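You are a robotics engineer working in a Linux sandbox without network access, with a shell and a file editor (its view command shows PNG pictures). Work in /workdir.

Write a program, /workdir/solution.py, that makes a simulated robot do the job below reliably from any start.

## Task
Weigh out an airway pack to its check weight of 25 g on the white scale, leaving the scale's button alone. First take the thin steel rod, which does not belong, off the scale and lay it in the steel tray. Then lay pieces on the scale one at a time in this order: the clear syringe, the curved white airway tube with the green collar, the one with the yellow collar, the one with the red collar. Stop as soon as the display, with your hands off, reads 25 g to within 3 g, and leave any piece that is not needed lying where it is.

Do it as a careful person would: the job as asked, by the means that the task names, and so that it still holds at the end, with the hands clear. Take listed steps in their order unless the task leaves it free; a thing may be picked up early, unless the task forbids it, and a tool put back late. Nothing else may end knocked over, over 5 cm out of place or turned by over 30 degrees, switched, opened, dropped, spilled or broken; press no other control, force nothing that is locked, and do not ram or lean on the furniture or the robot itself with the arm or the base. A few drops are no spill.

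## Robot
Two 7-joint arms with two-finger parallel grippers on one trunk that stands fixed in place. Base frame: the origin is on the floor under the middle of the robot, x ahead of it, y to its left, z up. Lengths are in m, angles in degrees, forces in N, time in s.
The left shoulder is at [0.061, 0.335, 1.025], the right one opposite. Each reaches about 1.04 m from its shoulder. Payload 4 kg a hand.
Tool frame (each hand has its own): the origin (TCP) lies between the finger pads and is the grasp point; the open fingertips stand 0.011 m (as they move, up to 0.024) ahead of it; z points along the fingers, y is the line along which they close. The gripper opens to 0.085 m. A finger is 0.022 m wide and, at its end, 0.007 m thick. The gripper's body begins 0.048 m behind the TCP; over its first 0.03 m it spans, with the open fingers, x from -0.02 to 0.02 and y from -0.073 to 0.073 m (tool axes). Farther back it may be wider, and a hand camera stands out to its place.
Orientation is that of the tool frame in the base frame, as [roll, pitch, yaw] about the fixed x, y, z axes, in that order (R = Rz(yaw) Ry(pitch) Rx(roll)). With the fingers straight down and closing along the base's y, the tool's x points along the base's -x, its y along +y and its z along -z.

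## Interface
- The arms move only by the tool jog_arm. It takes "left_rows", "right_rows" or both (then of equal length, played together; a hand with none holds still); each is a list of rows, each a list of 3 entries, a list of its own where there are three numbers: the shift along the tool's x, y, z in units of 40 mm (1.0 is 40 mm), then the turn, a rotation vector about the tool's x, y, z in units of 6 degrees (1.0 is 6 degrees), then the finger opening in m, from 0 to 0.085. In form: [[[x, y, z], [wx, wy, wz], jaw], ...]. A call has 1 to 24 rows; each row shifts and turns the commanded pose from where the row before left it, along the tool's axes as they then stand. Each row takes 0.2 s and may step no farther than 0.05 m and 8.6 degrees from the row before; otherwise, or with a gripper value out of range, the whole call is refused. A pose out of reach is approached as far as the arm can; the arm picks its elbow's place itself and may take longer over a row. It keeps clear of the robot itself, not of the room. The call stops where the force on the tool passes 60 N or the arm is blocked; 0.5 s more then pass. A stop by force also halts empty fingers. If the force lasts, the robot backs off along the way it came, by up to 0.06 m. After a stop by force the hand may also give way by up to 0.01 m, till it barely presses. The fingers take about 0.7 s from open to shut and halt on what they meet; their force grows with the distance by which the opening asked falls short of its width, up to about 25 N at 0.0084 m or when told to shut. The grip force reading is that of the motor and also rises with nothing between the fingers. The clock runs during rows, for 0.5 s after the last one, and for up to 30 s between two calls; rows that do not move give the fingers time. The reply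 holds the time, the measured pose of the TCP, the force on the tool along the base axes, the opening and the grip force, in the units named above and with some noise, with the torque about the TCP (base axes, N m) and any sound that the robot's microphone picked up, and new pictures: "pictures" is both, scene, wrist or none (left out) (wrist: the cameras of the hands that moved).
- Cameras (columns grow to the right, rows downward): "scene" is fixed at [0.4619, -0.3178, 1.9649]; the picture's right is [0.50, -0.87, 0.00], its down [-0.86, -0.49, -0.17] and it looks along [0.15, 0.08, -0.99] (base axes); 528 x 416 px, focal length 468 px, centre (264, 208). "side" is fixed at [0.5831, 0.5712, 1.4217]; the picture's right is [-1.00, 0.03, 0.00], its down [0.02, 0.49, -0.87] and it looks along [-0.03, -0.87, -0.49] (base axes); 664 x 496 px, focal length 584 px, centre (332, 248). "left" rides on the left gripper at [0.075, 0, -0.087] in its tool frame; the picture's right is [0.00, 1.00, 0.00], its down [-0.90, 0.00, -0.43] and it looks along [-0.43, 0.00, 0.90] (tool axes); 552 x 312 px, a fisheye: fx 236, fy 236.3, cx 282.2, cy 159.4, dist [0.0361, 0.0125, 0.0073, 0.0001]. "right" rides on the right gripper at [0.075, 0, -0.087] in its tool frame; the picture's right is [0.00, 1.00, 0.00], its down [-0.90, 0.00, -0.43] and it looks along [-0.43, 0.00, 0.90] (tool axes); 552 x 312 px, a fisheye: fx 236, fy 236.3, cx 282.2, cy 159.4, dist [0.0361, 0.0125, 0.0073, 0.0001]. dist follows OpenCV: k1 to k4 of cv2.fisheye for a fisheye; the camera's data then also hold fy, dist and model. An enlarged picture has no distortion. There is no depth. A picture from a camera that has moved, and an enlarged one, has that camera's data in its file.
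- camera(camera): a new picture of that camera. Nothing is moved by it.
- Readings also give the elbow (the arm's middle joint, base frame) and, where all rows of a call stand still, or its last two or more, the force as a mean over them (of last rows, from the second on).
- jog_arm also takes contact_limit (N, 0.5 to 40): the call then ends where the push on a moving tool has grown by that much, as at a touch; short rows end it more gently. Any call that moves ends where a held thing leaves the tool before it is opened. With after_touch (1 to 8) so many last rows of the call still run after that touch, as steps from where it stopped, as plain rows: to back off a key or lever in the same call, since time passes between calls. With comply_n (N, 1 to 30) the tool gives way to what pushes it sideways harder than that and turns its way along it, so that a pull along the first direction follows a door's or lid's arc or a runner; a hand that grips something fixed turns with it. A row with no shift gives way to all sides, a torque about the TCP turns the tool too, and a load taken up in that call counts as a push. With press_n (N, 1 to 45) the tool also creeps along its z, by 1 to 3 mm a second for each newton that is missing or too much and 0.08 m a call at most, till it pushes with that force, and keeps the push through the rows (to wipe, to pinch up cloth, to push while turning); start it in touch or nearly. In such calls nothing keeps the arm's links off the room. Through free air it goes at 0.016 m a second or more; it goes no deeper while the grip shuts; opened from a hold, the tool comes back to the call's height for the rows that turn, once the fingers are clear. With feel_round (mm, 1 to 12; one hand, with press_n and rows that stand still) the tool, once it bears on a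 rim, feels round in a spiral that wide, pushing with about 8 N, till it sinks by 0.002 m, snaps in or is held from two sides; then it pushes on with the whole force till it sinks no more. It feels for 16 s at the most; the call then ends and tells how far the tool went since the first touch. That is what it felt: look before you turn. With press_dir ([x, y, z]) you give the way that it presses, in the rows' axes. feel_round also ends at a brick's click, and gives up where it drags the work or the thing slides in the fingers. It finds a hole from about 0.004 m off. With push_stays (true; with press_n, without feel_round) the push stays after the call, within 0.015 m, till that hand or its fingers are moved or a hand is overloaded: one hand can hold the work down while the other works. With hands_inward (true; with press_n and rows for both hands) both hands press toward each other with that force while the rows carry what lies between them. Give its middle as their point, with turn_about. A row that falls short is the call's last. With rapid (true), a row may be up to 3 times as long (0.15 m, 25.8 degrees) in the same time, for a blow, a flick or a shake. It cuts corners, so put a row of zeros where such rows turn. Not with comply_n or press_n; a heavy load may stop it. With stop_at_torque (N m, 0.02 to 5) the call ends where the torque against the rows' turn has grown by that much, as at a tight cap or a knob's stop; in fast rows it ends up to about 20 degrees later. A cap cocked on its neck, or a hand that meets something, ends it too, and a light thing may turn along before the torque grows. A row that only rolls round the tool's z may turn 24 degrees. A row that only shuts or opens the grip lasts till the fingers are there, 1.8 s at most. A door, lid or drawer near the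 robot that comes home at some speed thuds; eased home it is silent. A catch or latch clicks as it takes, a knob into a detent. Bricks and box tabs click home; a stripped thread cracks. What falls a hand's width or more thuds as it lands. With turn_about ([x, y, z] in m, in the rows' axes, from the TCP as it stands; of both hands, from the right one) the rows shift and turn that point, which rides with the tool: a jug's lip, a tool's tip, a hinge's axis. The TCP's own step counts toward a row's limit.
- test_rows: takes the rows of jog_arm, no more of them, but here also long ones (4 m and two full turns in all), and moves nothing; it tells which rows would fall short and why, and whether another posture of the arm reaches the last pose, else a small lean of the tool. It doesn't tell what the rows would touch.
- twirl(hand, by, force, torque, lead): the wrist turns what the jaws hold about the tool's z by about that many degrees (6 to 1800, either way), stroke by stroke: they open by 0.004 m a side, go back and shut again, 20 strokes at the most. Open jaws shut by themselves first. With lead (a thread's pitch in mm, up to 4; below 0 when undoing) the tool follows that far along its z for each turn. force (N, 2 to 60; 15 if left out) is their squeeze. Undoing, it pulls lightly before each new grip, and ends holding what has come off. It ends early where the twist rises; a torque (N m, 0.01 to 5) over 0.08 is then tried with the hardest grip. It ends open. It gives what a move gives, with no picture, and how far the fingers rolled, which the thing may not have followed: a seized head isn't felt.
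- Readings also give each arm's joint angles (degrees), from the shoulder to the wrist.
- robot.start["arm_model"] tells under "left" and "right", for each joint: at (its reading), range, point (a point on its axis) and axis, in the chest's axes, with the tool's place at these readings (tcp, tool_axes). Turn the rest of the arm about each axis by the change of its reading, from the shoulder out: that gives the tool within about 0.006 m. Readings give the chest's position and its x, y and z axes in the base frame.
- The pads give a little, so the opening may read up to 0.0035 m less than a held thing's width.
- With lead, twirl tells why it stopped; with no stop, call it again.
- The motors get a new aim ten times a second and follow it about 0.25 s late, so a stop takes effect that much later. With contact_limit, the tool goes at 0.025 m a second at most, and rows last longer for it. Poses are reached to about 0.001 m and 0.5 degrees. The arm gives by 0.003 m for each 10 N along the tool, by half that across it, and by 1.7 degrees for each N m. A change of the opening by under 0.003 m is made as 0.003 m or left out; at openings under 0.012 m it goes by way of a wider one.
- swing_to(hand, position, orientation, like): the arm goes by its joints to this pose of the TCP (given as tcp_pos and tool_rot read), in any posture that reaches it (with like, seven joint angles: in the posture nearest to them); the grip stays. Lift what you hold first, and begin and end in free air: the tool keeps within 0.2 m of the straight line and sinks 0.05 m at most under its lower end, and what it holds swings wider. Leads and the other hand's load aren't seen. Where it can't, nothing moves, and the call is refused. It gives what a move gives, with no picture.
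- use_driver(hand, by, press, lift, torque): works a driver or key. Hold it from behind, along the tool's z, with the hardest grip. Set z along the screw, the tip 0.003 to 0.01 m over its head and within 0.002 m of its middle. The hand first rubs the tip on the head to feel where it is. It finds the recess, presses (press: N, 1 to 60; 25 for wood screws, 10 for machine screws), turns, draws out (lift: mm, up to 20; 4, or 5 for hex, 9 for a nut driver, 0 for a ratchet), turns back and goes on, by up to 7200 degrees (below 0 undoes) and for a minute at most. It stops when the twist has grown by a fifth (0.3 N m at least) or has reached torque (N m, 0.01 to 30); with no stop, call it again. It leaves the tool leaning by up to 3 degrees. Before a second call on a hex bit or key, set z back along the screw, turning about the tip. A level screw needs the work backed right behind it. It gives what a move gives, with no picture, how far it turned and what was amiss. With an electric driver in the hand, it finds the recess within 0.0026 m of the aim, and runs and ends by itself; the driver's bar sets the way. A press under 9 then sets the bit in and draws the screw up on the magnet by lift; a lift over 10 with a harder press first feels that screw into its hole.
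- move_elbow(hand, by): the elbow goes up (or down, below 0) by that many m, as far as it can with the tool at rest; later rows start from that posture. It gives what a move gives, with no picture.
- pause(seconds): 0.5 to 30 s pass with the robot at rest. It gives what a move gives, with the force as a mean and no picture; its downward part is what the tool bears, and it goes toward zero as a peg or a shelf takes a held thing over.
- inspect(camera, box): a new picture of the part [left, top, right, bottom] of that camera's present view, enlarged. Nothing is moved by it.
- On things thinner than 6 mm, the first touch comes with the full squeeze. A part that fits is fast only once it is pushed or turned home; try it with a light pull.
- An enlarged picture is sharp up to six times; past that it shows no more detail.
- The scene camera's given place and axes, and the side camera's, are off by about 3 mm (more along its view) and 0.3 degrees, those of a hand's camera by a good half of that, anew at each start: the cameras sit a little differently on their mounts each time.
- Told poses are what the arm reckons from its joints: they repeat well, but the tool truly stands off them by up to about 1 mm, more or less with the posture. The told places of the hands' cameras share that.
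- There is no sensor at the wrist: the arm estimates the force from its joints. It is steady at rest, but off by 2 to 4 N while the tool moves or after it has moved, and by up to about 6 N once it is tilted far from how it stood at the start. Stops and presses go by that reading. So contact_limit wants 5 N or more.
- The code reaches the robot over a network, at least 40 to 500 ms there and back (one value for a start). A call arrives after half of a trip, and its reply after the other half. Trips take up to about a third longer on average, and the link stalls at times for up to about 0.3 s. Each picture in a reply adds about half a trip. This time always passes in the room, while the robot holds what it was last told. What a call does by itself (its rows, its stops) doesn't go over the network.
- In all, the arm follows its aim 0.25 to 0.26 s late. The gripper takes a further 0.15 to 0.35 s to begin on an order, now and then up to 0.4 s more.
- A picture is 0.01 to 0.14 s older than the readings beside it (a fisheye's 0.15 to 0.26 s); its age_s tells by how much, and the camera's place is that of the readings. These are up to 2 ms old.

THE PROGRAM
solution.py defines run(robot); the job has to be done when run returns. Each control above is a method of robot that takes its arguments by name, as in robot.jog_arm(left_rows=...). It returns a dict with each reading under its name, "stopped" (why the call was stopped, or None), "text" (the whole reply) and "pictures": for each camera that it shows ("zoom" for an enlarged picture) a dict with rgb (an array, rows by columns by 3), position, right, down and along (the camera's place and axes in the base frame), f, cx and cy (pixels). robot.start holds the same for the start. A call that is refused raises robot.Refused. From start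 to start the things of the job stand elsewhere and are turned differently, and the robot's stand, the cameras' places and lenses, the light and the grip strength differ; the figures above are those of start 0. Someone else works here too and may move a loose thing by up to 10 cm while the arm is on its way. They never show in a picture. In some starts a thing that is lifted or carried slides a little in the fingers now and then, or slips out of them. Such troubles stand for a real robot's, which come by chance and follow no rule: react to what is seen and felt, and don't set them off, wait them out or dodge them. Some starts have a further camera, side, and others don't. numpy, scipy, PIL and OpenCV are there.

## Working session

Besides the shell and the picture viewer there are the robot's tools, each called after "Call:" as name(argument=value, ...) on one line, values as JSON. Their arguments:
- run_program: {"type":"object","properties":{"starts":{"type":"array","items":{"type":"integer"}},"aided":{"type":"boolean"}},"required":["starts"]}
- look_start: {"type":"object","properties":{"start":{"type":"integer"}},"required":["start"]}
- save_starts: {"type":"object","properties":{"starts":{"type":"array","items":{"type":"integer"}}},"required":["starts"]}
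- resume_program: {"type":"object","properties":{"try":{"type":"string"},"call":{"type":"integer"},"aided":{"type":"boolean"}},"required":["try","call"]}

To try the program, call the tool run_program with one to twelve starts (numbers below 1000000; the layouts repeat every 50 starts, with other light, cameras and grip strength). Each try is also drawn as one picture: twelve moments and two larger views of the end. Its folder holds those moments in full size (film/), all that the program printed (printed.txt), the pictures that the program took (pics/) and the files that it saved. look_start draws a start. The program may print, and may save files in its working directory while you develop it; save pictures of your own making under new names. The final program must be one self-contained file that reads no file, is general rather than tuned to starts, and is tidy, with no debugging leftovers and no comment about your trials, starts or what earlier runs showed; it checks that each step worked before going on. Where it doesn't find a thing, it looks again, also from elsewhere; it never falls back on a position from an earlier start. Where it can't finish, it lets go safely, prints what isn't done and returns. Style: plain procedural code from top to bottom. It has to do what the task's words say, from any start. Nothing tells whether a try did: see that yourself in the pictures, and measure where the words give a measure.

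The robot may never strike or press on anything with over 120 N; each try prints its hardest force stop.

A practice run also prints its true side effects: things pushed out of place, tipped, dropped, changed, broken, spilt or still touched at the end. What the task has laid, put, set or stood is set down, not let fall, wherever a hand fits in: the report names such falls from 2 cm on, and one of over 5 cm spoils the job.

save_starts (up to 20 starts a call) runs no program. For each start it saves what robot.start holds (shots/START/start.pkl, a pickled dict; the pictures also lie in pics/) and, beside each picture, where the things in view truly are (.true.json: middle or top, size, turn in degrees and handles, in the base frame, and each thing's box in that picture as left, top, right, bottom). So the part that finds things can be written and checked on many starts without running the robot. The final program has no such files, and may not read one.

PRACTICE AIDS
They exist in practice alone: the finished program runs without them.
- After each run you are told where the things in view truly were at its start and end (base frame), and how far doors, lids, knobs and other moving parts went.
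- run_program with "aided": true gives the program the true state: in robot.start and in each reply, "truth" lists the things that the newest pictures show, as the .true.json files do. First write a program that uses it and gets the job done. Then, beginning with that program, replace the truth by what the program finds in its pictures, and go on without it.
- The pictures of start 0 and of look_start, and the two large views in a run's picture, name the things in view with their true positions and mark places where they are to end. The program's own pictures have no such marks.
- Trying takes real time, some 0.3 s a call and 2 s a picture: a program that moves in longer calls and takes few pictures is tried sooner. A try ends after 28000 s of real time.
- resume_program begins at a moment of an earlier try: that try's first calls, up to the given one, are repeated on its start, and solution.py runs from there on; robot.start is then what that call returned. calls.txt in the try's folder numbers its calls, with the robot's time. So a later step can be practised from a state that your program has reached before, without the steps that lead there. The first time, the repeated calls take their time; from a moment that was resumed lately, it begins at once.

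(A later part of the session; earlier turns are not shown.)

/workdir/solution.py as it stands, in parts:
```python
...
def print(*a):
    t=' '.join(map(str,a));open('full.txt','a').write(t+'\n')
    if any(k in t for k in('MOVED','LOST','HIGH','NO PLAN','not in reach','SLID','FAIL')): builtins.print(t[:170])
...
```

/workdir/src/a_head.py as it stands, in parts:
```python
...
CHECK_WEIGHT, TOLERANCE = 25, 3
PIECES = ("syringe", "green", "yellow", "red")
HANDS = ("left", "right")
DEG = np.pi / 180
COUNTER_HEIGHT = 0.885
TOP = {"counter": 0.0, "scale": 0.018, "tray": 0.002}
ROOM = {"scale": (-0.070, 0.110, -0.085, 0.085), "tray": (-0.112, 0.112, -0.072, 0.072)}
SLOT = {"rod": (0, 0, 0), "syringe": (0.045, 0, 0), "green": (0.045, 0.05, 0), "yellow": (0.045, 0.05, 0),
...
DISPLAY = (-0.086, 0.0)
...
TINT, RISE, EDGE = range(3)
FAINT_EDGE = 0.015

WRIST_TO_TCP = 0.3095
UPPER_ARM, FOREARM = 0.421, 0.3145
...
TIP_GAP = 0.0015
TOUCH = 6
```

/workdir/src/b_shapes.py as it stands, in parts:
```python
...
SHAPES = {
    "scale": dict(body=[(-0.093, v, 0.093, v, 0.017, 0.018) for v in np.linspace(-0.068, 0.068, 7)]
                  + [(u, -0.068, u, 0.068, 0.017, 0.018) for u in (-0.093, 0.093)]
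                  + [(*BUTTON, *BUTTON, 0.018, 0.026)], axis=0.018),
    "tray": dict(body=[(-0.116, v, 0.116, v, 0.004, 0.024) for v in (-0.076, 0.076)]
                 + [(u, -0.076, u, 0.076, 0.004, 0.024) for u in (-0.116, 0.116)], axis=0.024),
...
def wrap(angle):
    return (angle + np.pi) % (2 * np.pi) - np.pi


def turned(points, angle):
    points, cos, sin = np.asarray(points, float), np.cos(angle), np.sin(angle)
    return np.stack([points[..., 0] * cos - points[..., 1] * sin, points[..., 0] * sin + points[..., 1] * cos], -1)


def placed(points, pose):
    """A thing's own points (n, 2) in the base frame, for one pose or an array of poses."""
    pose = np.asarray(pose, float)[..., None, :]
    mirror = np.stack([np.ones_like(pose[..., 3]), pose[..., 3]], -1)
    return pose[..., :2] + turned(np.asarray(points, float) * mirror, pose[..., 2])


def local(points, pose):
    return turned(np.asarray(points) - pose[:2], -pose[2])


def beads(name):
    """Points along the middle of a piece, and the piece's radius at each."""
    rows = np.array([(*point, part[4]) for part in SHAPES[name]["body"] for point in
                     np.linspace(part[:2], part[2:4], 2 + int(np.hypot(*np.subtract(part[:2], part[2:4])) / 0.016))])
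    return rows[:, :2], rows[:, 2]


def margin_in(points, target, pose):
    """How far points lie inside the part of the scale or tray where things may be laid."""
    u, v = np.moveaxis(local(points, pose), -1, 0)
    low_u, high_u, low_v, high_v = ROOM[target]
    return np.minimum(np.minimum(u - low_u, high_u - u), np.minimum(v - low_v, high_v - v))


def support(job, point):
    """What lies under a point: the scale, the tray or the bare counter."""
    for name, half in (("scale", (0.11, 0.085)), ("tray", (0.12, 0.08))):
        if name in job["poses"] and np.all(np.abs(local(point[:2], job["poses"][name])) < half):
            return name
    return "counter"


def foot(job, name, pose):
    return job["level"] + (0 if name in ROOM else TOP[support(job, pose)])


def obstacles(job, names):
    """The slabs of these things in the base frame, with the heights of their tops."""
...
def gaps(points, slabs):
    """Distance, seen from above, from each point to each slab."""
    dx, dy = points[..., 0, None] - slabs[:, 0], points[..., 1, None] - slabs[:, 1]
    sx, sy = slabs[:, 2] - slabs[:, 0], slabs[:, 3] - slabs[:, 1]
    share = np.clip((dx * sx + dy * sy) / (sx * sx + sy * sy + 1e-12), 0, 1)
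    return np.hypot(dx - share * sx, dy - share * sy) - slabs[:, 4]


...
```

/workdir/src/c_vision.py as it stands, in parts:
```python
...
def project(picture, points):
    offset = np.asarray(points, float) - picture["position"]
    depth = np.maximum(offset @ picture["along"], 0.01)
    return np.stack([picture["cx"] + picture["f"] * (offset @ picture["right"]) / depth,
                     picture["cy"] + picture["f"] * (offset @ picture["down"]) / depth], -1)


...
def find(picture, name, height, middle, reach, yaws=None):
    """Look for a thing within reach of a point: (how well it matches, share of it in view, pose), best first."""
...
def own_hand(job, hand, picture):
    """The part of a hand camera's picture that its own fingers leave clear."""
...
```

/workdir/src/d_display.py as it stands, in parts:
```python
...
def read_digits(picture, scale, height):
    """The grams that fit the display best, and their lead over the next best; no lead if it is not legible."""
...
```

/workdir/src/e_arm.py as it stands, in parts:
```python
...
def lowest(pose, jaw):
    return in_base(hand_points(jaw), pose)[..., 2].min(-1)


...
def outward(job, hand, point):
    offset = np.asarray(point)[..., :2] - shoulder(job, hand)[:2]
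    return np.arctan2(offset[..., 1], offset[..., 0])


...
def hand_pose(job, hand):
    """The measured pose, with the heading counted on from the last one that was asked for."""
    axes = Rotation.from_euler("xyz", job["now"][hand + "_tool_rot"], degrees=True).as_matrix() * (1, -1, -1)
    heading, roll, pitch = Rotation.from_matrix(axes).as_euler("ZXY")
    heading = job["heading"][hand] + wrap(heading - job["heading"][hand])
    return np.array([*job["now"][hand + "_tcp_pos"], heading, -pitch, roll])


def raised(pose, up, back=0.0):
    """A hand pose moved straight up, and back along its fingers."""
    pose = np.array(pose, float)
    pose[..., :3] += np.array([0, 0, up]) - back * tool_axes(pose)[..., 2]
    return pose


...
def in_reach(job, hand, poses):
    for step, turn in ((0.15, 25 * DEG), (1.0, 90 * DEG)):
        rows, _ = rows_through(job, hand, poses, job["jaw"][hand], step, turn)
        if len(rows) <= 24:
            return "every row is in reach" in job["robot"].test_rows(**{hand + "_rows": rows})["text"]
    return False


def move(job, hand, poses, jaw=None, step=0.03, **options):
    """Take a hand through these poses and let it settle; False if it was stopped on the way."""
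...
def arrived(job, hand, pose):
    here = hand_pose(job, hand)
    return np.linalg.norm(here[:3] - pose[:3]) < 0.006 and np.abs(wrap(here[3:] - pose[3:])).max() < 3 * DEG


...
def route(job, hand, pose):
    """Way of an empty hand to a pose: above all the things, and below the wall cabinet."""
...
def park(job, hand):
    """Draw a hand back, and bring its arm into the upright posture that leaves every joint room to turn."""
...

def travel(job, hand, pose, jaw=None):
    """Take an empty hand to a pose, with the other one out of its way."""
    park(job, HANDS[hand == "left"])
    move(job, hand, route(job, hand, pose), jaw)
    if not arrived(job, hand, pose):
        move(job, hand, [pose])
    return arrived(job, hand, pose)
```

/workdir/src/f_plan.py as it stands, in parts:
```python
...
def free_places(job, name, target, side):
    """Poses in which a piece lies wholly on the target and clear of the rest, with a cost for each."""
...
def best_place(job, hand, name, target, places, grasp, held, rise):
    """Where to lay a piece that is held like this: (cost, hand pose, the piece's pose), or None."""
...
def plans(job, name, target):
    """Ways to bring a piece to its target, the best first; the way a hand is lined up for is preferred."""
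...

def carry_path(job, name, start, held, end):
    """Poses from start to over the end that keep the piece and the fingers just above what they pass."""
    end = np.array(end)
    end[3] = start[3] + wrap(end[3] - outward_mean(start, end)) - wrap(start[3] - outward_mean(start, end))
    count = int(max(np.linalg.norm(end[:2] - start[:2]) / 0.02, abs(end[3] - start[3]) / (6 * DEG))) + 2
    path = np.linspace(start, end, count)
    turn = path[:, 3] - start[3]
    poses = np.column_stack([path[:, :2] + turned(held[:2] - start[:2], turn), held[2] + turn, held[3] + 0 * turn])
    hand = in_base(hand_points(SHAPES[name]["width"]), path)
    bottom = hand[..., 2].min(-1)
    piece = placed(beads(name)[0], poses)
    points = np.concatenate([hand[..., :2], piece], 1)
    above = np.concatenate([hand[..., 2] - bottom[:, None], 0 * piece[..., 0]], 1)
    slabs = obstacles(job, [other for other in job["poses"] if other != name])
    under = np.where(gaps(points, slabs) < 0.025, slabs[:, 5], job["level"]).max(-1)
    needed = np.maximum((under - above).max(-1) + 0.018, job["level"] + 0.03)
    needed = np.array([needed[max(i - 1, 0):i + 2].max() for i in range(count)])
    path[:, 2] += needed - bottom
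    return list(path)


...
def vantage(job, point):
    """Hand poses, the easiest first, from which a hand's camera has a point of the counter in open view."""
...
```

```bash
cd /workdir && cat > src/g_track.py <<'E'
# ---------------------------------------------------------------- keeping track of the things

def photo(job, camera, point=None, half=0.2):
    """An enlarged picture: of what lies before a hand, or of the scene round a point of the counter."""
    box = HAND_BOX
    if camera == "scene":
        whole, spot = job["robot"].start["pictures"]["scene"], np.array([*point, job["level"]])
        frame = np.array(whole["rgb"].shape[1::-1])
        size = frame * min(half * whole["f"] / np.linalg.norm(whole["position"] - spot) / frame[1], 0.5)
        middle = np.clip(project(whole, spot), size, frame - size)
        box = [int(edge) for edge in (*(middle - size), *(middle + size))]
    picture = dict(job["robot"].inspect(camera=camera, box=box)["pictures"]["zoom"])
    picture["clear"] = np.ones(picture["rgb"].shape[:2], np.uint8)
    if camera in HANDS:
        picture["clear"] = own_hand(job, camera, picture)
    return picture


def on_rim(job, picture, name, pose):
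    """Whether a sighting of a piece only follows the tray's rim, as the camera sees that."""
    points, eye = placed(beads(name)[0], pose), picture["position"]
    points = points + (eye[:2] - points) * np.array([0, 0.01, 0.02])[:, None, None] / (eye[2] - job["level"])
    return np.median(gaps(points, obstacles(job, ["tray"])).min(-1), axis=1).min() < 0.002


def sightings(job, picture, name, middle, reach, yaws=None):
    """Sightings of a thing near a point that agree with what it would be lying on."""
    height = job["level"] + SHAPES[name]["axis"]
    found = find(picture, name, height, middle, reach, yaws)
    if name in ROOM:
        return found
    found = [each for each in found if support(job, each[2]) != "scale" and not on_rim(job, picture, name, each[2])]
    if np.all(np.abs(local(middle, job["poses"]["scale"])) < np.add(HALF["scale"], reach)):
        found += [each for each in find(picture, name, height + TOP["scale"], middle, reach, yaws)
                  if support(job, each[2]) == "scale"]
    return found


def recognise(job, picture, name, middle):
    """A thing's best sighting in a picture, or None. Where it was before, a poorer match will do."""
    options, reach = [], 0.28
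    if name in job["poses"]:
        pose = job["poses"][name]
        if np.linalg.norm(pose[:2] - middle) > 0.3:
            return None
        middle, reach = pose[:2], 0.14
        options = [(match + 0.15, share, at) for match, share, at in
                   sightings(job, picture, name, middle, 0.012, pose[2] + np.arange(-10, 11, 5) * DEG) if share > 0.2]
    if all(match < 0.8 for match, _, _ in options):
        options += [each for each in sightings(job, picture, name, middle, reach)
                    if each[1] > (0.45 if name in ROOM else 0.75)]
    return max((each for each in options if each[0] > 0.66), key=lambda each: each[0], default=None)


def differ(one, other, distance):
    """Whether two poses of a thing are apart by more than a distance, in the middle or at its ends."""
    turn = abs(wrap(one[2] - other[2]))
    return np.linalg.norm(one[:2] - other[:2]) > distance or 0.05 * turn > distance or one[3] != other[3]


def look(job, camera, point=None, skip=None):
    """Take a picture and bring the things' poses up to date; job["seen"] then names those that it shows."""
    picture = photo(job, camera, point)
    if point is None:
        eye, along = picture["position"], picture["along"]
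        point = eye[:2] + along[:2] * (job["level"] - eye[2]) / along[2]
    poses, job["seen"] = job["poses"], set()
    for name in SHAPES:
        if name == skip or not (name in ROOM or ("scale" in poses and "tray" in poses)):
            continue
        sighting = recognise(job, picture, name, np.array(point))
        if sighting:
            job["seen"].add(name)
            _, share, pose = sighting
            if name not in poses or (camera in HANDS and share > 0.45) or differ(poses[name], pose, 0.02):
                poses[name] = pose[:4]
    return job["seen"]


def look_closely(job, point, choice=0):
    """Look at a point of the counter with a hand's camera, from the easiest vantage or from a later one."""
    for hand, pose in vantage(job, point)[choice:]:
        if travel(job, hand, pose, 0.07):
            return look(job, hand)
    return set()


def stations(job, depths):
    """Points to look at, along the counter to both sides of the scale, or ahead while that is not found."""
    frame = job["poses"].get("scale", np.array([0.68, 0, 0, 1]))
    return placed([(u, v) for u in depths for v in (0, -0.22, -0.44, 0.22, 0.44)], frame)


def locate(job, name):
    """Make sure where a thing is: round its last place first, then all over the counter."""
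    if name in job["seen"]:
        return True
    last = [job["poses"][name][:2]] if name in job["poses"] else []
    if any(name in look_closely(job, point, choice) for point in last for choice in (0, 2)):
        return True
    job["poses"].pop(name, None)
    park_both(job)
    return (any(name in look(job, "scene", point) for point in [*last, *stations(job, [0])])
            or any(name in look_closely(job, point) for point in [*last, *stations(job, [0.08, -0.1])]))


def rests_on(job, name, target):
    points = placed(beads(name)[0], job["poses"][name])
    return margin_in(points, target, job["poses"][target]).min() > -0.006


E
cat > src/h_steps.py <<'E'
# ---------------------------------------------------------------- the steps

def choose_plan(job, name, target):
    """The best plan whose poses the arm can really take, or None."""
    for plan in plans(job, name, target)[:8]:
        hand, grasp, release = plan["hand"], plan["grasp"], plan["release"]
        park(job, other_hand(hand))
        path = route(job, hand, raised(grasp, 0.03)) + [grasp, raised(grasp, 0.035), raised(release, 0.03), release]
        if in_reach(job, hand, path):
            return plan
    return None


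def line_up(job, name, target):
    """Bring a hand over a piece, looking and planning anew on the way; gives the plan, or None to begin again."""
    for up, back in ((0.03, 0.06), (0.025, 0)):
        plan, before = choose_plan(job, name, target), job["poses"][name]
        job["seen"] = set()
        if not plan or not travel(job, plan["hand"], raised(plan["grasp"], up, back), plan["jaw"]):
            return None
        if name not in look(job, plan["hand"]) or differ(before, job["poses"][name], 0.025):
            return None
    plan = choose_plan(job, name, target)
    return plan if plan and travel(job, plan["hand"], raised(plan["grasp"], 0.02), plan["jaw"]) else None


def lower(job, hand, pose):
    """Sink gently until something is touched, a little below a pose at most; gives the height over that pose."""
    if move(job, hand, [raised(pose, 0.008)], step=0.005, contact_limit=TOUCH + 2):
        move(job, hand, [raised(pose, -0.007)], step=0.001, contact_limit=TOUCH)
    return hand_pose(job, hand)[2] - pose[2]


def grip(job, hand, jaw):
    """Set the fingers and wait for them; gives the opening that they come to."""
    job["jaw"][hand] = jaw
    job["now"] = job["robot"].jog_arm(**{hand + "_rows": [[[0, 0, 0], [0, 0, 0], float(jaw)]]})
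    return job["now"][hand + "_grip_width"]


def holds(job, hand):
    return job["jaw"][hand] == 0 and job["now"][hand + "_grip_width"] > 0.004


def take(job, name, plan, slack):
    """Set the fingers down round a piece and shut them; True if they hold something as wide as it is."""
    hand, width = plan["hand"], SHAPES[name]["width"]
    lower(job, hand, plan["grasp"])
    here = hand_pose(job, hand)
    tips = lowest(here, plan["jaw"])
    if tips > foot(job, name, job["poses"][name]) + 0.006:
        return False
    move(job, hand, [raised(here, TIP_GAP + max(tips - lowest(here, width), 0))])
    opening = grip(job, hand, 0)
    return holds(job, hand) and abs(opening - width + 0.001) < slack


def deliver(job, name, target, plan):
    """Carry a piece low over the counter and set it down on its target, or failing that where it came from."""
    hand, release = plan["hand"], plan["release"]
    grasp, held = hand_pose(job, hand), plan["held"]
    for tries_left in range(3, -1, -1):
        here = hand_pose(job, hand)
        path = carry_path(job, name, here, carried(held, grasp, here), release)
        move(job, hand, path, step=0.02)
        job["poses"][name] = carried(held, grasp, hand_pose(job, hand))
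        if not holds(job, hand):
            return
        before = dict(job["poses"])
        look(job, hand, skip=name)
        changed = any(other not in before or differ(before[other], pose, 0.008)
                      for other, pose in job["poses"].items() if np.linalg.norm(pose[:2] - release[:2]) < 0.25)
        if arrived(job, hand, path[-1]) and not changed and lower(job, hand, release) < 0.012:
            return
        place = best_place(job, hand, name, target, free_places(job, name, target, held[3]), grasp, held, plan["rise"])
        release = place[1] if place and tries_left > 1 else grasp
    set_down(job, hand)


def set_down(job, hand):
    """Lower what a hand holds onto whatever lies under it."""
    here = hand_pose(job, hand)
    lower(job, hand, raised(here, min(job["level"] + TIP_GAP - lowest(here, job["now"][hand + "_grip_width"]), 0)))


def let_go(job, hand):
    """Open the fingers a little and draw them up and back."""
    if job["jaw"][hand] == 0:
        jaw = min(job["now"][hand + "_grip_width"] + 0.014, 0.085)
        if grip(job, hand, jaw) < jaw - 0.004:
            grip(job, hand, jaw)
    here = hand_pose(job, hand)
    move(job, hand, [raised(here, 0.03)])
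    move(job, hand, [raised(here, 0.03, 0.07)], max(job["jaw"][hand], 0.05))


def bring(job, name, target):
    """Lay a piece on its target and see that it lies there, trying again where it does not."""
    if name not in job["poses"] and not locate(job, name):
        return False
    for attempt in range(ATTEMPTS):
        plan = line_up(job, name, target)
        if plan:
            if take(job, name, plan, 0.005 + 0.002 * attempt):
                deliver(job, name, target, plan)
            let_go(job, plan["hand"])
            look(job, plan["hand"])
        if not (locate(job, target) and locate(job, name)):
            return False
        if rests_on(job, name, target):
            return True
    return False


def weigh(job):
    """The grams on the display with both hands off, or None if no camera can read them."""
    park_both(job)
    scale, height = job["poses"]["scale"], job["level"] + TOP["scale"]
    point, votes = placed([np.divide(DISPLAY, 2)], scale)[0], np.zeros(100)
    for camera, pose in [("scene", None)] * 2 + vantage(job, point):
        if camera == "scene" or travel(job, camera, pose, 0.07):
            picture = photo(job, camera, point, 0.11)
            for _, _, sighting in find(picture, "scale", height, scale[:2], 0.12, scale[2] + np.arange(-30, 31, 5) * DEG)[:1]:
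                grams, lead = read_digits(picture, sighting, height)
                votes[grams] += lead
        if votes.max() > 0.25:
            return int(votes.argmax())
    return None


def survey(job):
    """Find the scale and the tray, see what else the scene camera shows, and take a close look at the scale."""
    park_both(job)
    if not (locate(job, "scale") and locate(job, "tray")):
        return False
    for point in stations(job, [0]):
        if any(name not in job["poses"] for name in SHAPES):
            look(job, "scene", point)
    look_closely(job, job["poses"]["scale"][:2])
    return locate(job, "scale")


def weigh_out(job):
    """Do the whole job; gives what is left undone, or None."""
    if not survey(job):
        return "the scale or the tray was not found, so nothing was moved"
    if not bring(job, "rod", "tray"):
        return "the rod is not in the tray, and no piece is on the scale"
    grams = 0
    for count, name in enumerate(PIECES, 1):
        if not bring(job, name, "scale"):
            return f"the {name} piece is not on the scale, and the check weight is not reached"
        before, grams = grams, weigh(job)
        if grams is not None and grams < before + TOLERANCE:
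            for laid in PIECES[:count]:
                job["seen"] = set()
                if not (locate(job, laid) and (rests_on(job, laid, "scale") or bring(job, laid, "scale"))):
                    return f"the {laid} piece is no longer on the scale"
            grams = weigh(job)
        if grams is None:
            return f"the display could not be read after the {name} piece"
        print(f"With the {name} piece the display reads {grams} g.")
        if grams >= CHECK_WEIGHT - TOLERANCE:
            break
    park_both(job)
    look(job, "scene", job["poses"]["tray"][:2])
    if not (rests_on(job, "rod", "tray") or bring(job, "rod", "tray")):
        return "the rod is no longer in the tray"
    return None if abs(grams - CHECK_WEIGHT) <= TOLERANCE else f"the display reads {grams} g, not the check weight"


def run(robot):
    job = dict(robot=robot, now=robot.start, level=COUNTER_HEIGHT, poses={}, seen=set(), heading={}, jaw={})
    for hand in HANDS:
        model = robot.start["arm_model"][hand]
        twist = np.sign(model["axis"][6][2]) * model["at"][6] * DEG
        job["heading"][hand] = outward(job, hand, robot.start[hand + "_tcp_pos"]) + twist
        job["jaw"][hand] = 0.04
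    try:
        undone = weigh_out(job)
    except robot.Refused as refusal:
        undone = f"the robot refused a move ({refusal})"
    for hand in HANDS:
        if holds(job, hand):
            set_down(job, hand)
            let_go(job, hand)
    park_both(job)
    print(f"Not done: {undone}." if undone else "Done: the rod is in the tray and the pack is at its check weight.")
E
python3 - <<'E'
import re
p='/workdir/src/a_head.py';s=open(p).read()
s=s.replace('ROOM = {','HALF = {"scale": (0.11, 0.085), "tray": (0.12, 0.08)}\nROOM = {')
s=s.replace('FAINT_EDGE = 0.015\n','FAINT_EDGE = 0.015\nHAND_BOX = [102, 0, 462, 300]\n')
s=s.replace('TOUCH = 6\n','TOUCH = 6\nATTEMPTS = 8\n')
open(p,'w').write(s)
p='/workdir/src/b_shapes.py';s=open(p).read()
s=s.replace('for name, half in (("scale", (0.11, 0.085)), ("tray", (0.12, 0.08))):','for name, half in HALF.items():')
open(p,'w').write(s)
p='/workdir/src/e_arm.py';s=open(p).read()
s=s.replace('''def travel(job''','''def park_both(job):
    for hand in HANDS:
        park(job, hand)


def other_hand(hand):
    return HANDS[hand == "left"]


def travel(job''').replace('park(job, HANDS[hand == "left"])','park(job, other_hand(hand))')
open(p,'w').write(s)
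p='/workdir/src/f_plan.py';s=open(p).read()
s=s.replace('''def carry_path(''','''def carried(held, grasp, hands):
    """The pose of a piece that was taken at held by a hand at grasp, once the hand has gone elsewhere."""
    turn = hands[..., 3:4] - grasp[3]
    place = hands[..., :2] + turned(held[:2] - grasp[:2], turn[..., 0])
    return np.concatenate([place, held[2] + turn, held[3] + 0 * turn], -1)


def carry_path(''')
s=s.replace('''    turn = path[:, 3] - start[3]
    poses = np.column_stack([path[:, :2] + turned(held[:2] - start[:2], turn), held[2] + turn, held[3] + 0 * turn])
''','')
s=s.replace('piece = placed(beads(name)[0], poses)','piece = placed(beads(name)[0], carried(held, start, path))')
s=s.replace('* 0.5\n\n\n\n\n','* 0.5\n\n\n')
s=s.rstrip('\n')+'\n\n\n'
open(p,'w').write(s)
E
cat > src/x_log.py <<'E'


# ---- development logging
import pickle, builtins
LOG=[]
def _w(*a): open('full.txt','a').write(' '.join(map(str,a))+'\n')
def _f(x):
    if isinstance(x,np.ndarray): return str(np.round(x,3).tolist())
    if isinstance(x,dict) and 'grasp' in x: return '%s cost %.1f %s %s jaw %.3f to %s %s'%(x['hand'],x['cost'],x['grasp'][:3].round(3),(x['grasp'][3:]/DEG).round(),x['jaw'],x['release'][:3].round(3),(x['release'][3:]/DEG).round())
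    if isinstance(x,dict): return ''
    if isinstance(x,float): return '%.4f'%x
    return str(x)
def _trace(name,depth=[0]):
    fn=globals()[name]
    def inner(job,*a,**k):
        depth[0]+=1
        if name in('bring','locate') and not (name=='locate' and a[0] in job['seen']): _w('  '*depth[0]+'>',name,*map(_f,a))
        r=fn(job,*a,**k);depth[0]-=1
        if name=='move':
            if job['now']['stopped'] and 'contact_limit' not in k: _w('  '*depth[0],'STOPPED',a[0],job['now']['stopped'][:150],job['now'][a[0]+'_grip_width']);builtins.print('STOPPED',job['now']['stopped'][:100])
        elif name=='recognise':
            if r: 
                old=job['poses'].get(a[1]);d='new' if old is None else '%.0fmm %.0fdeg'%(1e3*np.linalg.norm(old[:2]-r[2][:2]),wrap(old[2]-r[2][2])/DEG)
                _w('  '*depth[0]+'   .',a[1],'m %.2f s %.2f'%r[:2],_f(r[2][:4]),d)
                if old is not None and differ(old,r[2],0.025) and not (a[1]=='tray' and np.linalg.norm(old[:2]-r[2][:2])<.025): builtins.print('MOVED',a[1],d,'m %.2f s %.2f'%r[:2],job['now']['time'])
        elif name=='photo':
            q={k:v for k,v in r.items() if k!='clear'};q['rgb']=cv2.imencode('.png',r['rgb'])[1]
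            LOG.append(dict(cam=a[0],pic=q,poses=dict(job['poses']),now={k:v for k,v in job['now'].items() if k not in('pictures','truth','text','arm_model')}))
            _w('  '*depth[0],'photo',len(LOG)-1,*map(_f,a),'t',job['now']['time'])
        elif not (name=='locate' and r and len(a)==1 and False):
            _w('  '*depth[0],name,*[_f(x) for x in a if not isinstance(x,dict)],'->',_f(r))
            if name in('take','line_up','travel') and not r: builtins.print('FAILED',name,a[0],job['now']['time'])
        return r
    globals()[name]=inner
for _n in ('move','recognise','photo','bring','locate','choose_plan','line_up','take','lower','grip','deliver','weigh','travel','set_down'): _trace(_n)
_run=run
def run(robot):
    try: _run(robot)
    finally: pickle.dump(LOG,open('log.pkl','wb'))
E
cat > build.sh <<'E'
#!/bin/bash
cd /workdir
cat src/a_head.py src/b_shapes.py src/c_vision.py src/d_display.py src/e_arm.py src/f_plan.py src/g_track.py src/h_steps.py > solution.py
for x in "$@"; do cat src/x_$x.py >> solution.py; done
python3 -c "import ast;ast.parse(open('solution.py').read())" && wc -l solution.py
E
chmod +x build.sh; ./build.sh log
```

```text
1054 solution.py
```

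Call:
run_program(starts=[0,18])

```text
start 0: the program ran to its end; ended at 231 s after 110 calls; force stops 0; side effects: none; picture: runs/011_start0/film.png
truly, at the start (base frame, m): skin retractor middle [0.698, -0.166, 0.907], turned 180.0 degrees; steel instrument tray middle [0.653, -0.586, 0.897], turned 15.0 degrees; medium syringe middle [0.744, 0.057, 0.893], turned 148.0 degrees; swab scale middle [0.68, -0.166, 0.894], turned -90.0 degrees; green oral airway middle [0.52, -0.339, 0.892], turned -87.0 degrees; yellow oral airway middle [0.626, 0.069, 0.892], turned -170.0 degrees; red oral airway middle [0.661, 0.136, 0.892], turned 180.0 degrees; swab scale tare button middle [0.594, -0.221, 0.904], slid to -0.0 (shut 0.0, open 0.002)
truly, at the end (base frame, m): skin retractor middle [0.657, -0.585, 0.893], turned -165.0 degrees; steel instrument tray middle [0.653, -0.586, 0.897], turned 15.0 degrees; medium syringe middle [0.724, -0.164, 0.911], turned 159.0 degrees; swab scale middle [0.68, -0.166, 0.894], turned -90.0 degrees; green oral airway middle [0.73, -0.111, 0.91], turned -14.0 degrees; yellow oral airway middle [0.704, -0.214, 0.91], turned 169.0 degrees; swab scale tare button middle [0.594, -0.221, 0.904], slid to -0.0 (shut 0.0, open 0.002); red oral airway middle [0.661, 0.136, 0.892], turned 180.0 degrees
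truly, parts that move: swab scale tare button slides from 0 (shut) to 2 (open) mm: -0 at the start, -0 to -0 on the way, -0 at the end
With the syringe piece the display reads 9 g.
With the green piece the display reads 17 g.
With the yellow piece the display reads 25 g.
Done: the rod is in the tray and the pack is at its check weight.

start 18: the program ran to its end; ended at 252 s after 108 calls; force stops 0; side effects: none; picture: runs/011_start18/film.png
truly, at the start (base frame, m): skin retractor middle [0.786, -0.1, 0.907], turned 180.0 degrees; steel instrument tray middle [0.791, -0.34, 0.897], turned -96.0 degrees; medium syringe middle [0.929, 0.046, 0.893], turned -97.0 degrees; swab scale middle [0.768, -0.1, 0.894], turned -90.0 degrees; green oral airway middle [0.635, -0.35, 0.892], turned 96.0 degrees; yellow oral airway middle [0.702, 0.051, 0.892], turned -136.0 degrees; swab scale tare button middle [0.682, -0.155, 0.904], slid to -0.0 (shut 0.0, open 0.002); red oral airway middle [0.749, 0.202, 0.892], turned -180.0 degrees
truly, at the end (base frame, m): skin retractor middle [0.792, -0.337, 0.893], turned -127.0 degrees; steel instrument tray middle [0.791, -0.34, 0.897], turned -96.0 degrees; medium syringe middle [0.815, -0.096, 0.911], turned -179.0 degrees; swab scale middle [0.768, -0.1, 0.894], turned -90.0 degrees; green oral airway middle [0.812, -0.147, 0.91], turned -171.0 degrees; yellow oral airway middle [0.762, -0.048, 0.91], turned 169.0 degrees; swab scale tare button middle [0.682, -0.155, 0.904], slid to -0.0 (shut 0.0, open 0.002); red oral airway middle [0.749, 0.202, 0.892], turned -180.0 degrees
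truly, parts that move: swab scale tare button slides from 0 (shut) to 2 (open) mm: -0 at the start, -0 to -0 on the way, -0 at the end
With the syringe piece the display reads 9 g.
With the green piece the display reads 17 g.
With the yellow piece the display reads 25 g.
Done: the rod is in the tray and the pack is at its check weight.
```

```bash
cd /workdir && cut -c1-150 runs/011_start18/full.txt | grep -v "^ *\. " | head -120
```

```text
  > locate scale
   photo 0 scene [0.68, 0.0] t 20.0
 locate scale -> True
  > locate tray
   photo 1 scene [0.764, -0.093] t 20.0
   photo 2 scene [0.764, -0.313] t 20.0
 locate tray -> True
 photo 3 scene [0.764, -0.093] t 20.0
 photo 4 scene [0.764, -0.313] t 20.0
 photo 5 scene [0.764, -0.533] t 20.0
 photo 6 scene [0.764, 0.127] t 20.0
 photo 7 scene [0.764, 0.347] t 20.0
 travel right [0.688, -0.098, 1.015, 0.066, 0.349, 0.0] 0.0700 -> True
 photo 8 right None t 45.7
 locate scale -> True
  > bring rod tray
     choose_plan rod tray -> right cost 2.1 [ 0.8   -0.1    0.932] [360.  25.   0.] jaw 0.033 to [ 0.784 -0.327  0.916] [422.  25.   0.]
     travel right [0.775, -0.101, 1.016, 6.289, 0.436, 0.0] 0.0330 -> True
     photo 9 right None t 51.1
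     choose_plan rod tray -> right cost 1.5 [ 0.797 -0.1    0.932] [360.  25.   0.] jaw 0.033 to [ 0.784 -0.327  0.916] [422.  25.   0.]
     travel right [0.797, -0.1, 0.957, 6.278, 0.436, 0.0] 0.0330 -> True
     photo 10 right None t 56.0
     choose_plan rod tray -> right cost 1.4 [ 0.796 -0.1    0.932] [360.  25.   0.] jaw 0.033 to [ 0.784 -0.327  0.916] [422.  25.   0.]
     travel right [0.796, -0.1, 0.952, 6.283, 0.436, 0.0] 0.0330 -> True
   line_up rod tray -> right cost 1.4 [ 0.796 -0.1    0.932] [360.  25.   0.] jaw 0.033 to [ 0.784 -0.327  0.916] [422.  25.   0.]
     lower right [0.796, -0.1, 0.932, 6.283, 0.436, 0.0] -> -0.0026
     grip right 0 -> 0.0099
   take rod 0.0050 -> True
     photo 11 right None t 73.1
     photo 12 right None t 76.1
     lower right [0.798, -0.33, 0.914, 0.937, 0.435, 0.002] -> 0.0019
   deliver rod tray -> None
   grip right 0.0239 -> 0.0239
   photo 13 right None t 88.3
   locate tray -> True
   locate rod -> True
 bring rod tray -> True
  > bring syringe scale
     choose_plan syringe scale -> right cost 12.8 [0.916 0.038 0.913] [404.  50.  -8.] jaw 0.058 to [ 0.795 -0.095  0.931] [360.  50.  -8.]
     travel right [0.88, 0.01, 0.981, 7.059, 0.873, -0.14] 0.0580 -> True
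     photo 14 right None t 94.8
     choose_plan syringe scale -> right cost 11.4 [0.914 0.037 0.913] [404.  50.  -8.] jaw 0.058 to [ 0.795 -0.095  0.931] [360.  50.  -8.]
     travel right [0.914, 0.037, 0.938, 7.059, 0.873, -0.14] 0.0580 -> True
     photo 15 right None t 99.8
     choose_plan syringe scale -> right cost 11.1 [0.913 0.036 0.913] [404.  50.  -8.] jaw 0.058 to [ 0.795 -0.095  0.931] [360.  50.  -8.]
     travel right [0.913, 0.036, 0.933, 7.046, 0.873, -0.14] 0.0580 -> True
   line_up syringe scale -> right cost 11.1 [0.913 0.036 0.913] [404.  50.  -8.] jaw 0.058 to [ 0.795 -0.095  0.931] [360.  50.  -8.]
     lower right [0.913, 0.036, 0.913, 7.046, 0.873, -0.14] -> -0.0022
     grip right 0 -> 0.0160
   take syringe 0.0050 -> True
     photo 16 right None t 117.3
     lower right [0.795, -0.095, 0.931, 6.289, 0.873, -0.14] -> -0.0016
   deliver syringe scale -> None
   grip right 0.0300 -> 0.0295
   photo 17 right None t 130.6
   locate scale -> True
   locate syringe -> True
 bring syringe scale -> True
   photo 18 scene [0.725, -0.098] 0.1100 t 139.2
 weigh -> 9
  > bring green scale
     choose_plan green scale -> right cost 3.3 [ 0.629 -0.334  0.912] [283.  20.   0.] jaw 0.059 to [ 0.804 -0.153  0.93 ] [367.  20.   0.]
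     travel right [0.624, -0.314, 0.999, 4.944, 0.349, 0.0] 0.0592 -> True
     photo 19 right None t 146.1
     choose_plan green scale -> right cost 2.0 [ 0.632 -0.343  0.912] [281.  20.   0.] jaw 0.059 to [ 0.804 -0.153  0.93 ] [367.  20.   0.]
     travel right [0.632, -0.343, 0.937, 4.911, 0.349, 0.0] 0.0592 -> True
     photo 20 right None t 150.4
     choose_plan green scale -> right cost 1.8 [ 0.633 -0.342  0.912] [281.  20.   0.] jaw 0.059 to [ 0.804 -0.153  0.93 ] [367.  20.   0.]
     travel right [0.633, -0.342, 0.932, 4.911, 0.349, 0.0] 0.0592 -> True
   line_up green scale -> right cost 1.8 [ 0.633 -0.342  0.912] [281.  20.   0.] jaw 0.059 to [ 0.804 -0.153  0.93 ] [367.  20.   0.]
     lower right [0.633, -0.342, 0.912, 4.911, 0.349, 0.0] -> -0.0053
     grip right 0 -> 0.0340
   take green 0.0050 -> True
     photo 21 right None t 169.4
     photo 22 right None t 173.5
     lower right [0.805, -0.15, 0.929, 0.301, 0.347, 0.0] -> 0.0001
   deliver green scale -> None
   grip right 0.0480 -> 0.0489
   photo 23 right None t 187.0
   locate scale -> True
   locate green -> True
 bring green scale -> True
   photo 24 scene [0.726, -0.1] 0.1100 t 193.1
 weigh -> 17
  > bring yellow scale
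     choose_plan yellow scale -> right cost 6.0 [0.691 0.037 0.911] [415.  40.   0.] jaw 0.062 to [ 0.742 -0.049  0.929] [357.  40.   0.]
     travel right [0.669, 0.005, 0.987, 7.241, 0.698, 0.0] 0.0621 -> True
     photo 25 right None t 203.0
     choose_plan yellow scale -> right cost 4.8 [0.689 0.036 0.911] [410.  40.   0.] jaw 0.062 to [ 0.742 -0.049  0.929] [357.  40.   0.]
     travel right [0.689, 0.036, 0.936, 7.164, 0.698, 0.0] 0.0621 -> True
     photo 26 right None t 209.9
     choose_plan yellow scale -> right cost 4.5 [0.689 0.036 0.911] [411.  40.   0.] jaw 0.062 to [ 0.742 -0.049  0.929] [357.  40.   0.]
     travel right [0.689, 0.036, 0.931, 7.171, 0.698, 0.0] 0.0621 -> True
   line_up yellow scale -> right cost 4.5 [0.689 0.036 0.911] [411.  40.   0.] jaw 0.062 to [ 0.742 -0.049  0.929] [357.  40.   0.]
     lower right [0.689, 0.036, 0.911, 7.171, 0.698, 0.0] -> -0.0049
     grip right 0 -> 0.0372
   take yellow 0.0050 -> True
     photo 27 right None t 230.2
     lower right [0.742, -0.049, 0.929, 6.231, 0.698, 0.0] -> -0.0014
   deliver yellow scale -> None
   grip right 0.0512 -> 0.0517
   photo 28 right None t 243.0
   locate scale -> True
   locate yellow -> True
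 bring yellow scale -> True
   photo 29 scene [0.726, -0.101] 0.1100 t 248.9
   photo 30 scene [0.726, -0.101] 0.1100 t 248.9
 weigh -> 25
 photo 31 scene [0.789, -0.342] t 248.9
```

View /workdir/runs/011_start18/film.png

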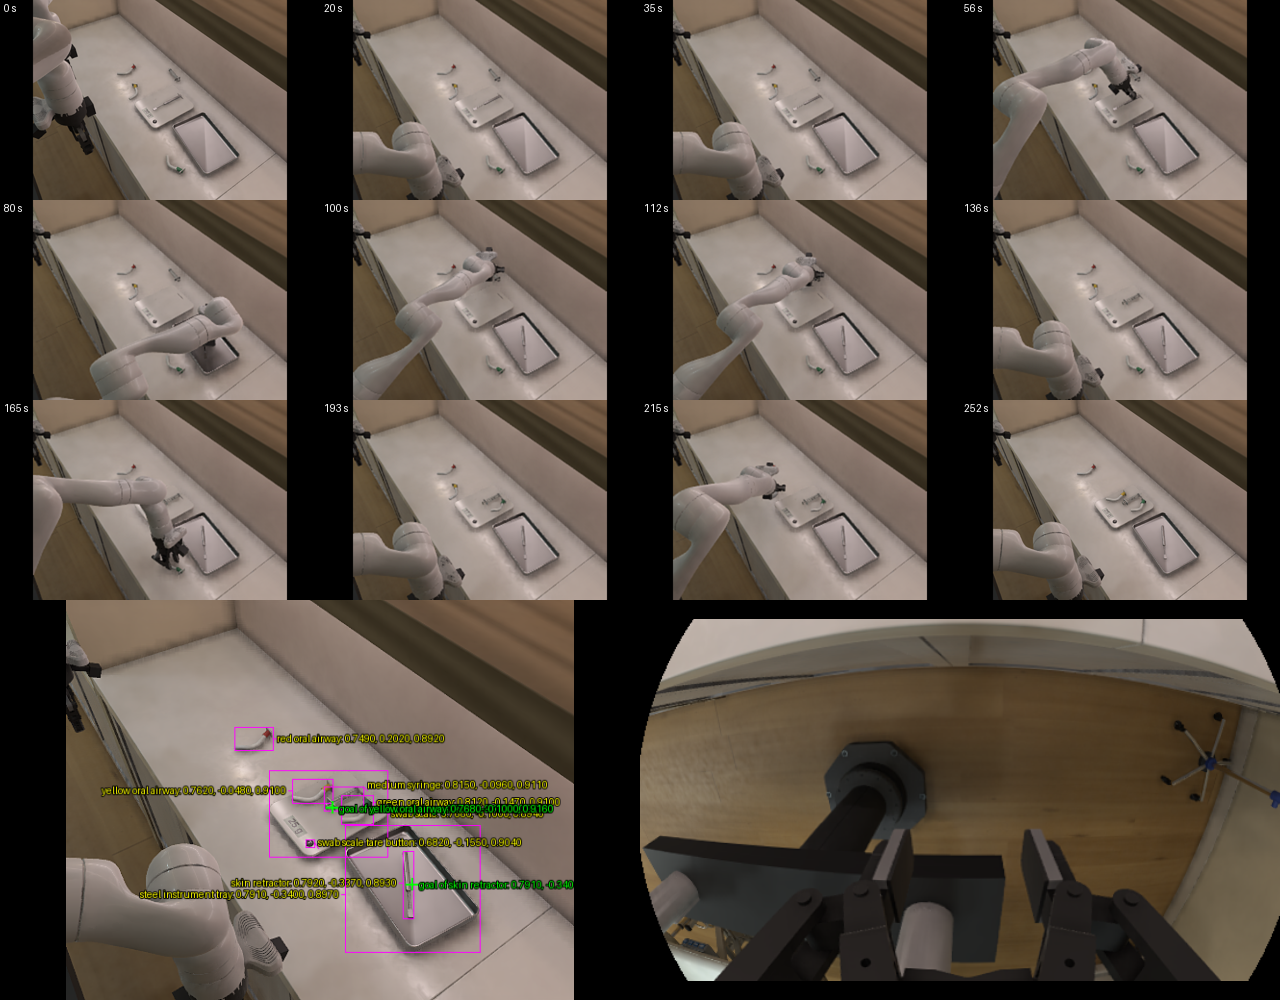

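```bash
cd /workdir && cut -c1-110 runs/011_start18/full.txt | grep -E "^ *(\. |photo)" | head -75
```

```text
   photo 0 scene [0.68, 0.0] t 20.0
     . scale m 0.81 s 0.96 [0.764, -0.093, 0.0, 1.0] new
   photo 1 scene [0.764, -0.093] t 20.0
     . scale m 0.93 s 1.00 [0.764, -0.093, 0.0, 1.0] 0mm 0deg
   photo 2 scene [0.764, -0.313] t 20.0
     . scale m 0.99 s 0.84 [0.764, -0.093, 0.0, 1.0] 0mm 0deg
     . tray m 0.75 s 1.00 [0.772, -0.345, 1.462, 1.0] new
     . rod m 0.67 s 1.00 [0.782, -0.09, 3.158, 1.0] new
     . green m 0.80 s 1.00 [0.631, -0.343, 1.68, 1.0] new
 photo 3 scene [0.764, -0.093] t 20.0
   . scale m 0.93 s 1.00 [0.764, -0.093, 0.0, 1.0] 0mm 0deg
   . tray m 0.81 s 0.50 [0.772, -0.342, 1.456, 1.0] 2mm 0deg
   . rod m 0.86 s 1.00 [0.782, -0.09, 3.158, 1.0] 1mm 0deg
   . yellow m 0.80 s 1.00 [0.699, 0.061, 3.947, 1.0] new
 photo 4 scene [0.764, -0.313] t 20.0
   . scale m 0.98 s 0.84 [0.764, -0.093, 0.0, 1.0] 0mm 0deg
   . tray m 0.89 s 1.00 [0.772, -0.345, 1.456, 1.0] 0mm 0deg
   . rod m 0.82 s 1.00 [0.784, -0.091, 3.147, 1.0] 2mm 1deg
   . green m 0.93 s 1.00 [0.632, -0.345, 1.716, 1.0] 2mm -2deg
 photo 5 scene [0.764, -0.533] t 20.0
   . tray m 0.88 s 1.00 [0.772, -0.345, 1.462, 1.0] 1mm 0deg
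   . green m 0.94 s 1.00 [0.631, -0.343, 1.66, 1.0] 0mm 1deg
 photo 6 scene [0.764, 0.127] t 20.0
   . scale m 0.87 s 0.61 [0.764, -0.092, 0.0, 1.0] 1mm 0deg
   . rod m 0.89 s 1.00 [0.784, -0.091, 3.147, 1.0] 2mm 1deg
   . yellow m 0.98 s 1.00 [0.699, 0.061, 3.947, 1.0] 0mm 0deg
   . red m 0.78 s 1.00 [0.747, 0.213, 3.193, 1.0] new
 photo 7 scene [0.764, 0.347] t 20.0
   . yellow m 1.09 s 0.61 [0.701, 0.065, 3.937, 1.0] 4mm 1deg
   . red m 0.92 s 1.00 [0.747, 0.213, 3.22, 1.0] 1mm -2deg
 photo 8 right None t 45.7
   . scale m 1.04 s 0.84 [0.77, -0.1, -0.006, 1.0] 10mm 0deg
   . tray m 0.94 s 0.47 [0.78, -0.335, 1.44, 1.0] 12mm 1deg
   . rod m 1.09 s 1.00 [0.79, -0.1, 3.147, 1.0] 12mm 1deg
   . yellow m 1.06 s 1.00 [0.704, 0.054, 3.917, 1.0] 9mm 2deg
     photo 9 right None t 51.1
       . scale m 1.00 s 0.40 [0.768, -0.1, 0.0, 1.0] 2mm -0deg
       . tray m 1.07 s 0.39 [0.792, -0.337, 1.445, 1.0] 13mm -0deg
       . rod m 1.07 s 1.00 [0.787, -0.1, 3.136, 1.0] 3mm 1deg
       . syringe m 0.78 s 1.00 [0.932, 0.049, 4.595, 1.0] new
       . yellow m 1.10 s 0.41 [0.704, 0.057, 3.907, 1.0] 3mm 1deg
     photo 10 right None t 56.0
       . scale m 0.96 s 0.28 [0.769, -0.1, 0.0, 1.0] 1mm -0deg
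       . rod m 0.96 s 0.77 [0.786, -0.1, 3.142, 1.0] 2mm -0deg
       . syringe m 0.92 s 0.89 [0.931, 0.049, 4.616, 1.0] 0mm -1deg
       . yellow m 1.03 s 0.30 [0.709, 0.053, 4.122, 1.0] 5mm -12deg
     photo 11 right None t 73.1
       . scale m 0.94 s 0.24 [0.772, -0.102, 0.011, 1.0] 3mm -1deg
       . tray m 1.07 s 0.55 [0.791, -0.337, 1.462, 1.0] 12mm -1deg
       . green m 0.72 s 0.23 [0.628, -0.35, 1.625, 1.0] 7mm 3deg
     photo 12 right None t 76.1
       . tray m 1.05 s 0.54 [0.791, -0.337, 1.462, 1.0] 1mm 0deg
   photo 13 right None t 88.3
     . scale m 0.98 s 0.60 [0.768, -0.098, 0.006, 1.0] 4mm -1deg
     . tray m 1.12 s 0.60 [0.792, -0.34, 1.462, 1.0] 3mm 0deg
     . rod m 0.86 s 1.00 [0.793, -0.337, 4.067, 1.0] 1mm 1deg
     photo 14 right None t 94.8
       . syringe m 0.96 s 1.00 [0.929, 0.048, 4.616, 1.0] 2mm 0deg
     photo 15 right None t 99.8
       . syringe m 0.96 s 0.92 [0.928, 0.047, 4.602, 1.0] 2mm 1deg
     photo 16 right None t 117.3
       . scale m 0.88 s 0.27 [0.768, -0.1, 0.0, 1.0] 2mm 0deg
       . tray m 1.02 s 0.26 [0.793, -0.337, 1.434, 1.0] 3mm 2deg
       . rod m 0.84 s 0.28 [0.796, -0.344, 4.078, 1.0] 8mm -1deg
   photo 17 right None t 130.6
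     . scale m 0.96 s 0.29 [0.769, -0.101, 0.0, 1.0] 3mm 0deg
     . tray m 1.08 s 0.41 [0.797, -0.335, 1.451, 1.0] 7mm 1deg
     . rod m 0.81 s 0.79 [0.792, -0.343, 4.034, 1.0] 6mm 2deg
     . syringe m 1.05 s 1.00 [0.816, -0.097, 3.163, 1.0] 5mm -0deg
     . yellow m 1.12 s 0.35 [0.702, 0.056, 3.884, 1.0] 2mm 2deg
   photo 18 scene [0.725, -0.098] 0.1100 t 139.2
     photo 19 right None t 146.1
       . tray m 0.96 s 0.58 [0.789, -0.342, 1.462, 1.0] 3mm 0deg
       . rod m 0.89 s 1.00 [0.798, -0.337, 4.066, 1.0] 8mm -2deg
       . green m 1.09 s 1.00 [0.634, -0.352, 1.647, 1.0] 9mm 2deg
```

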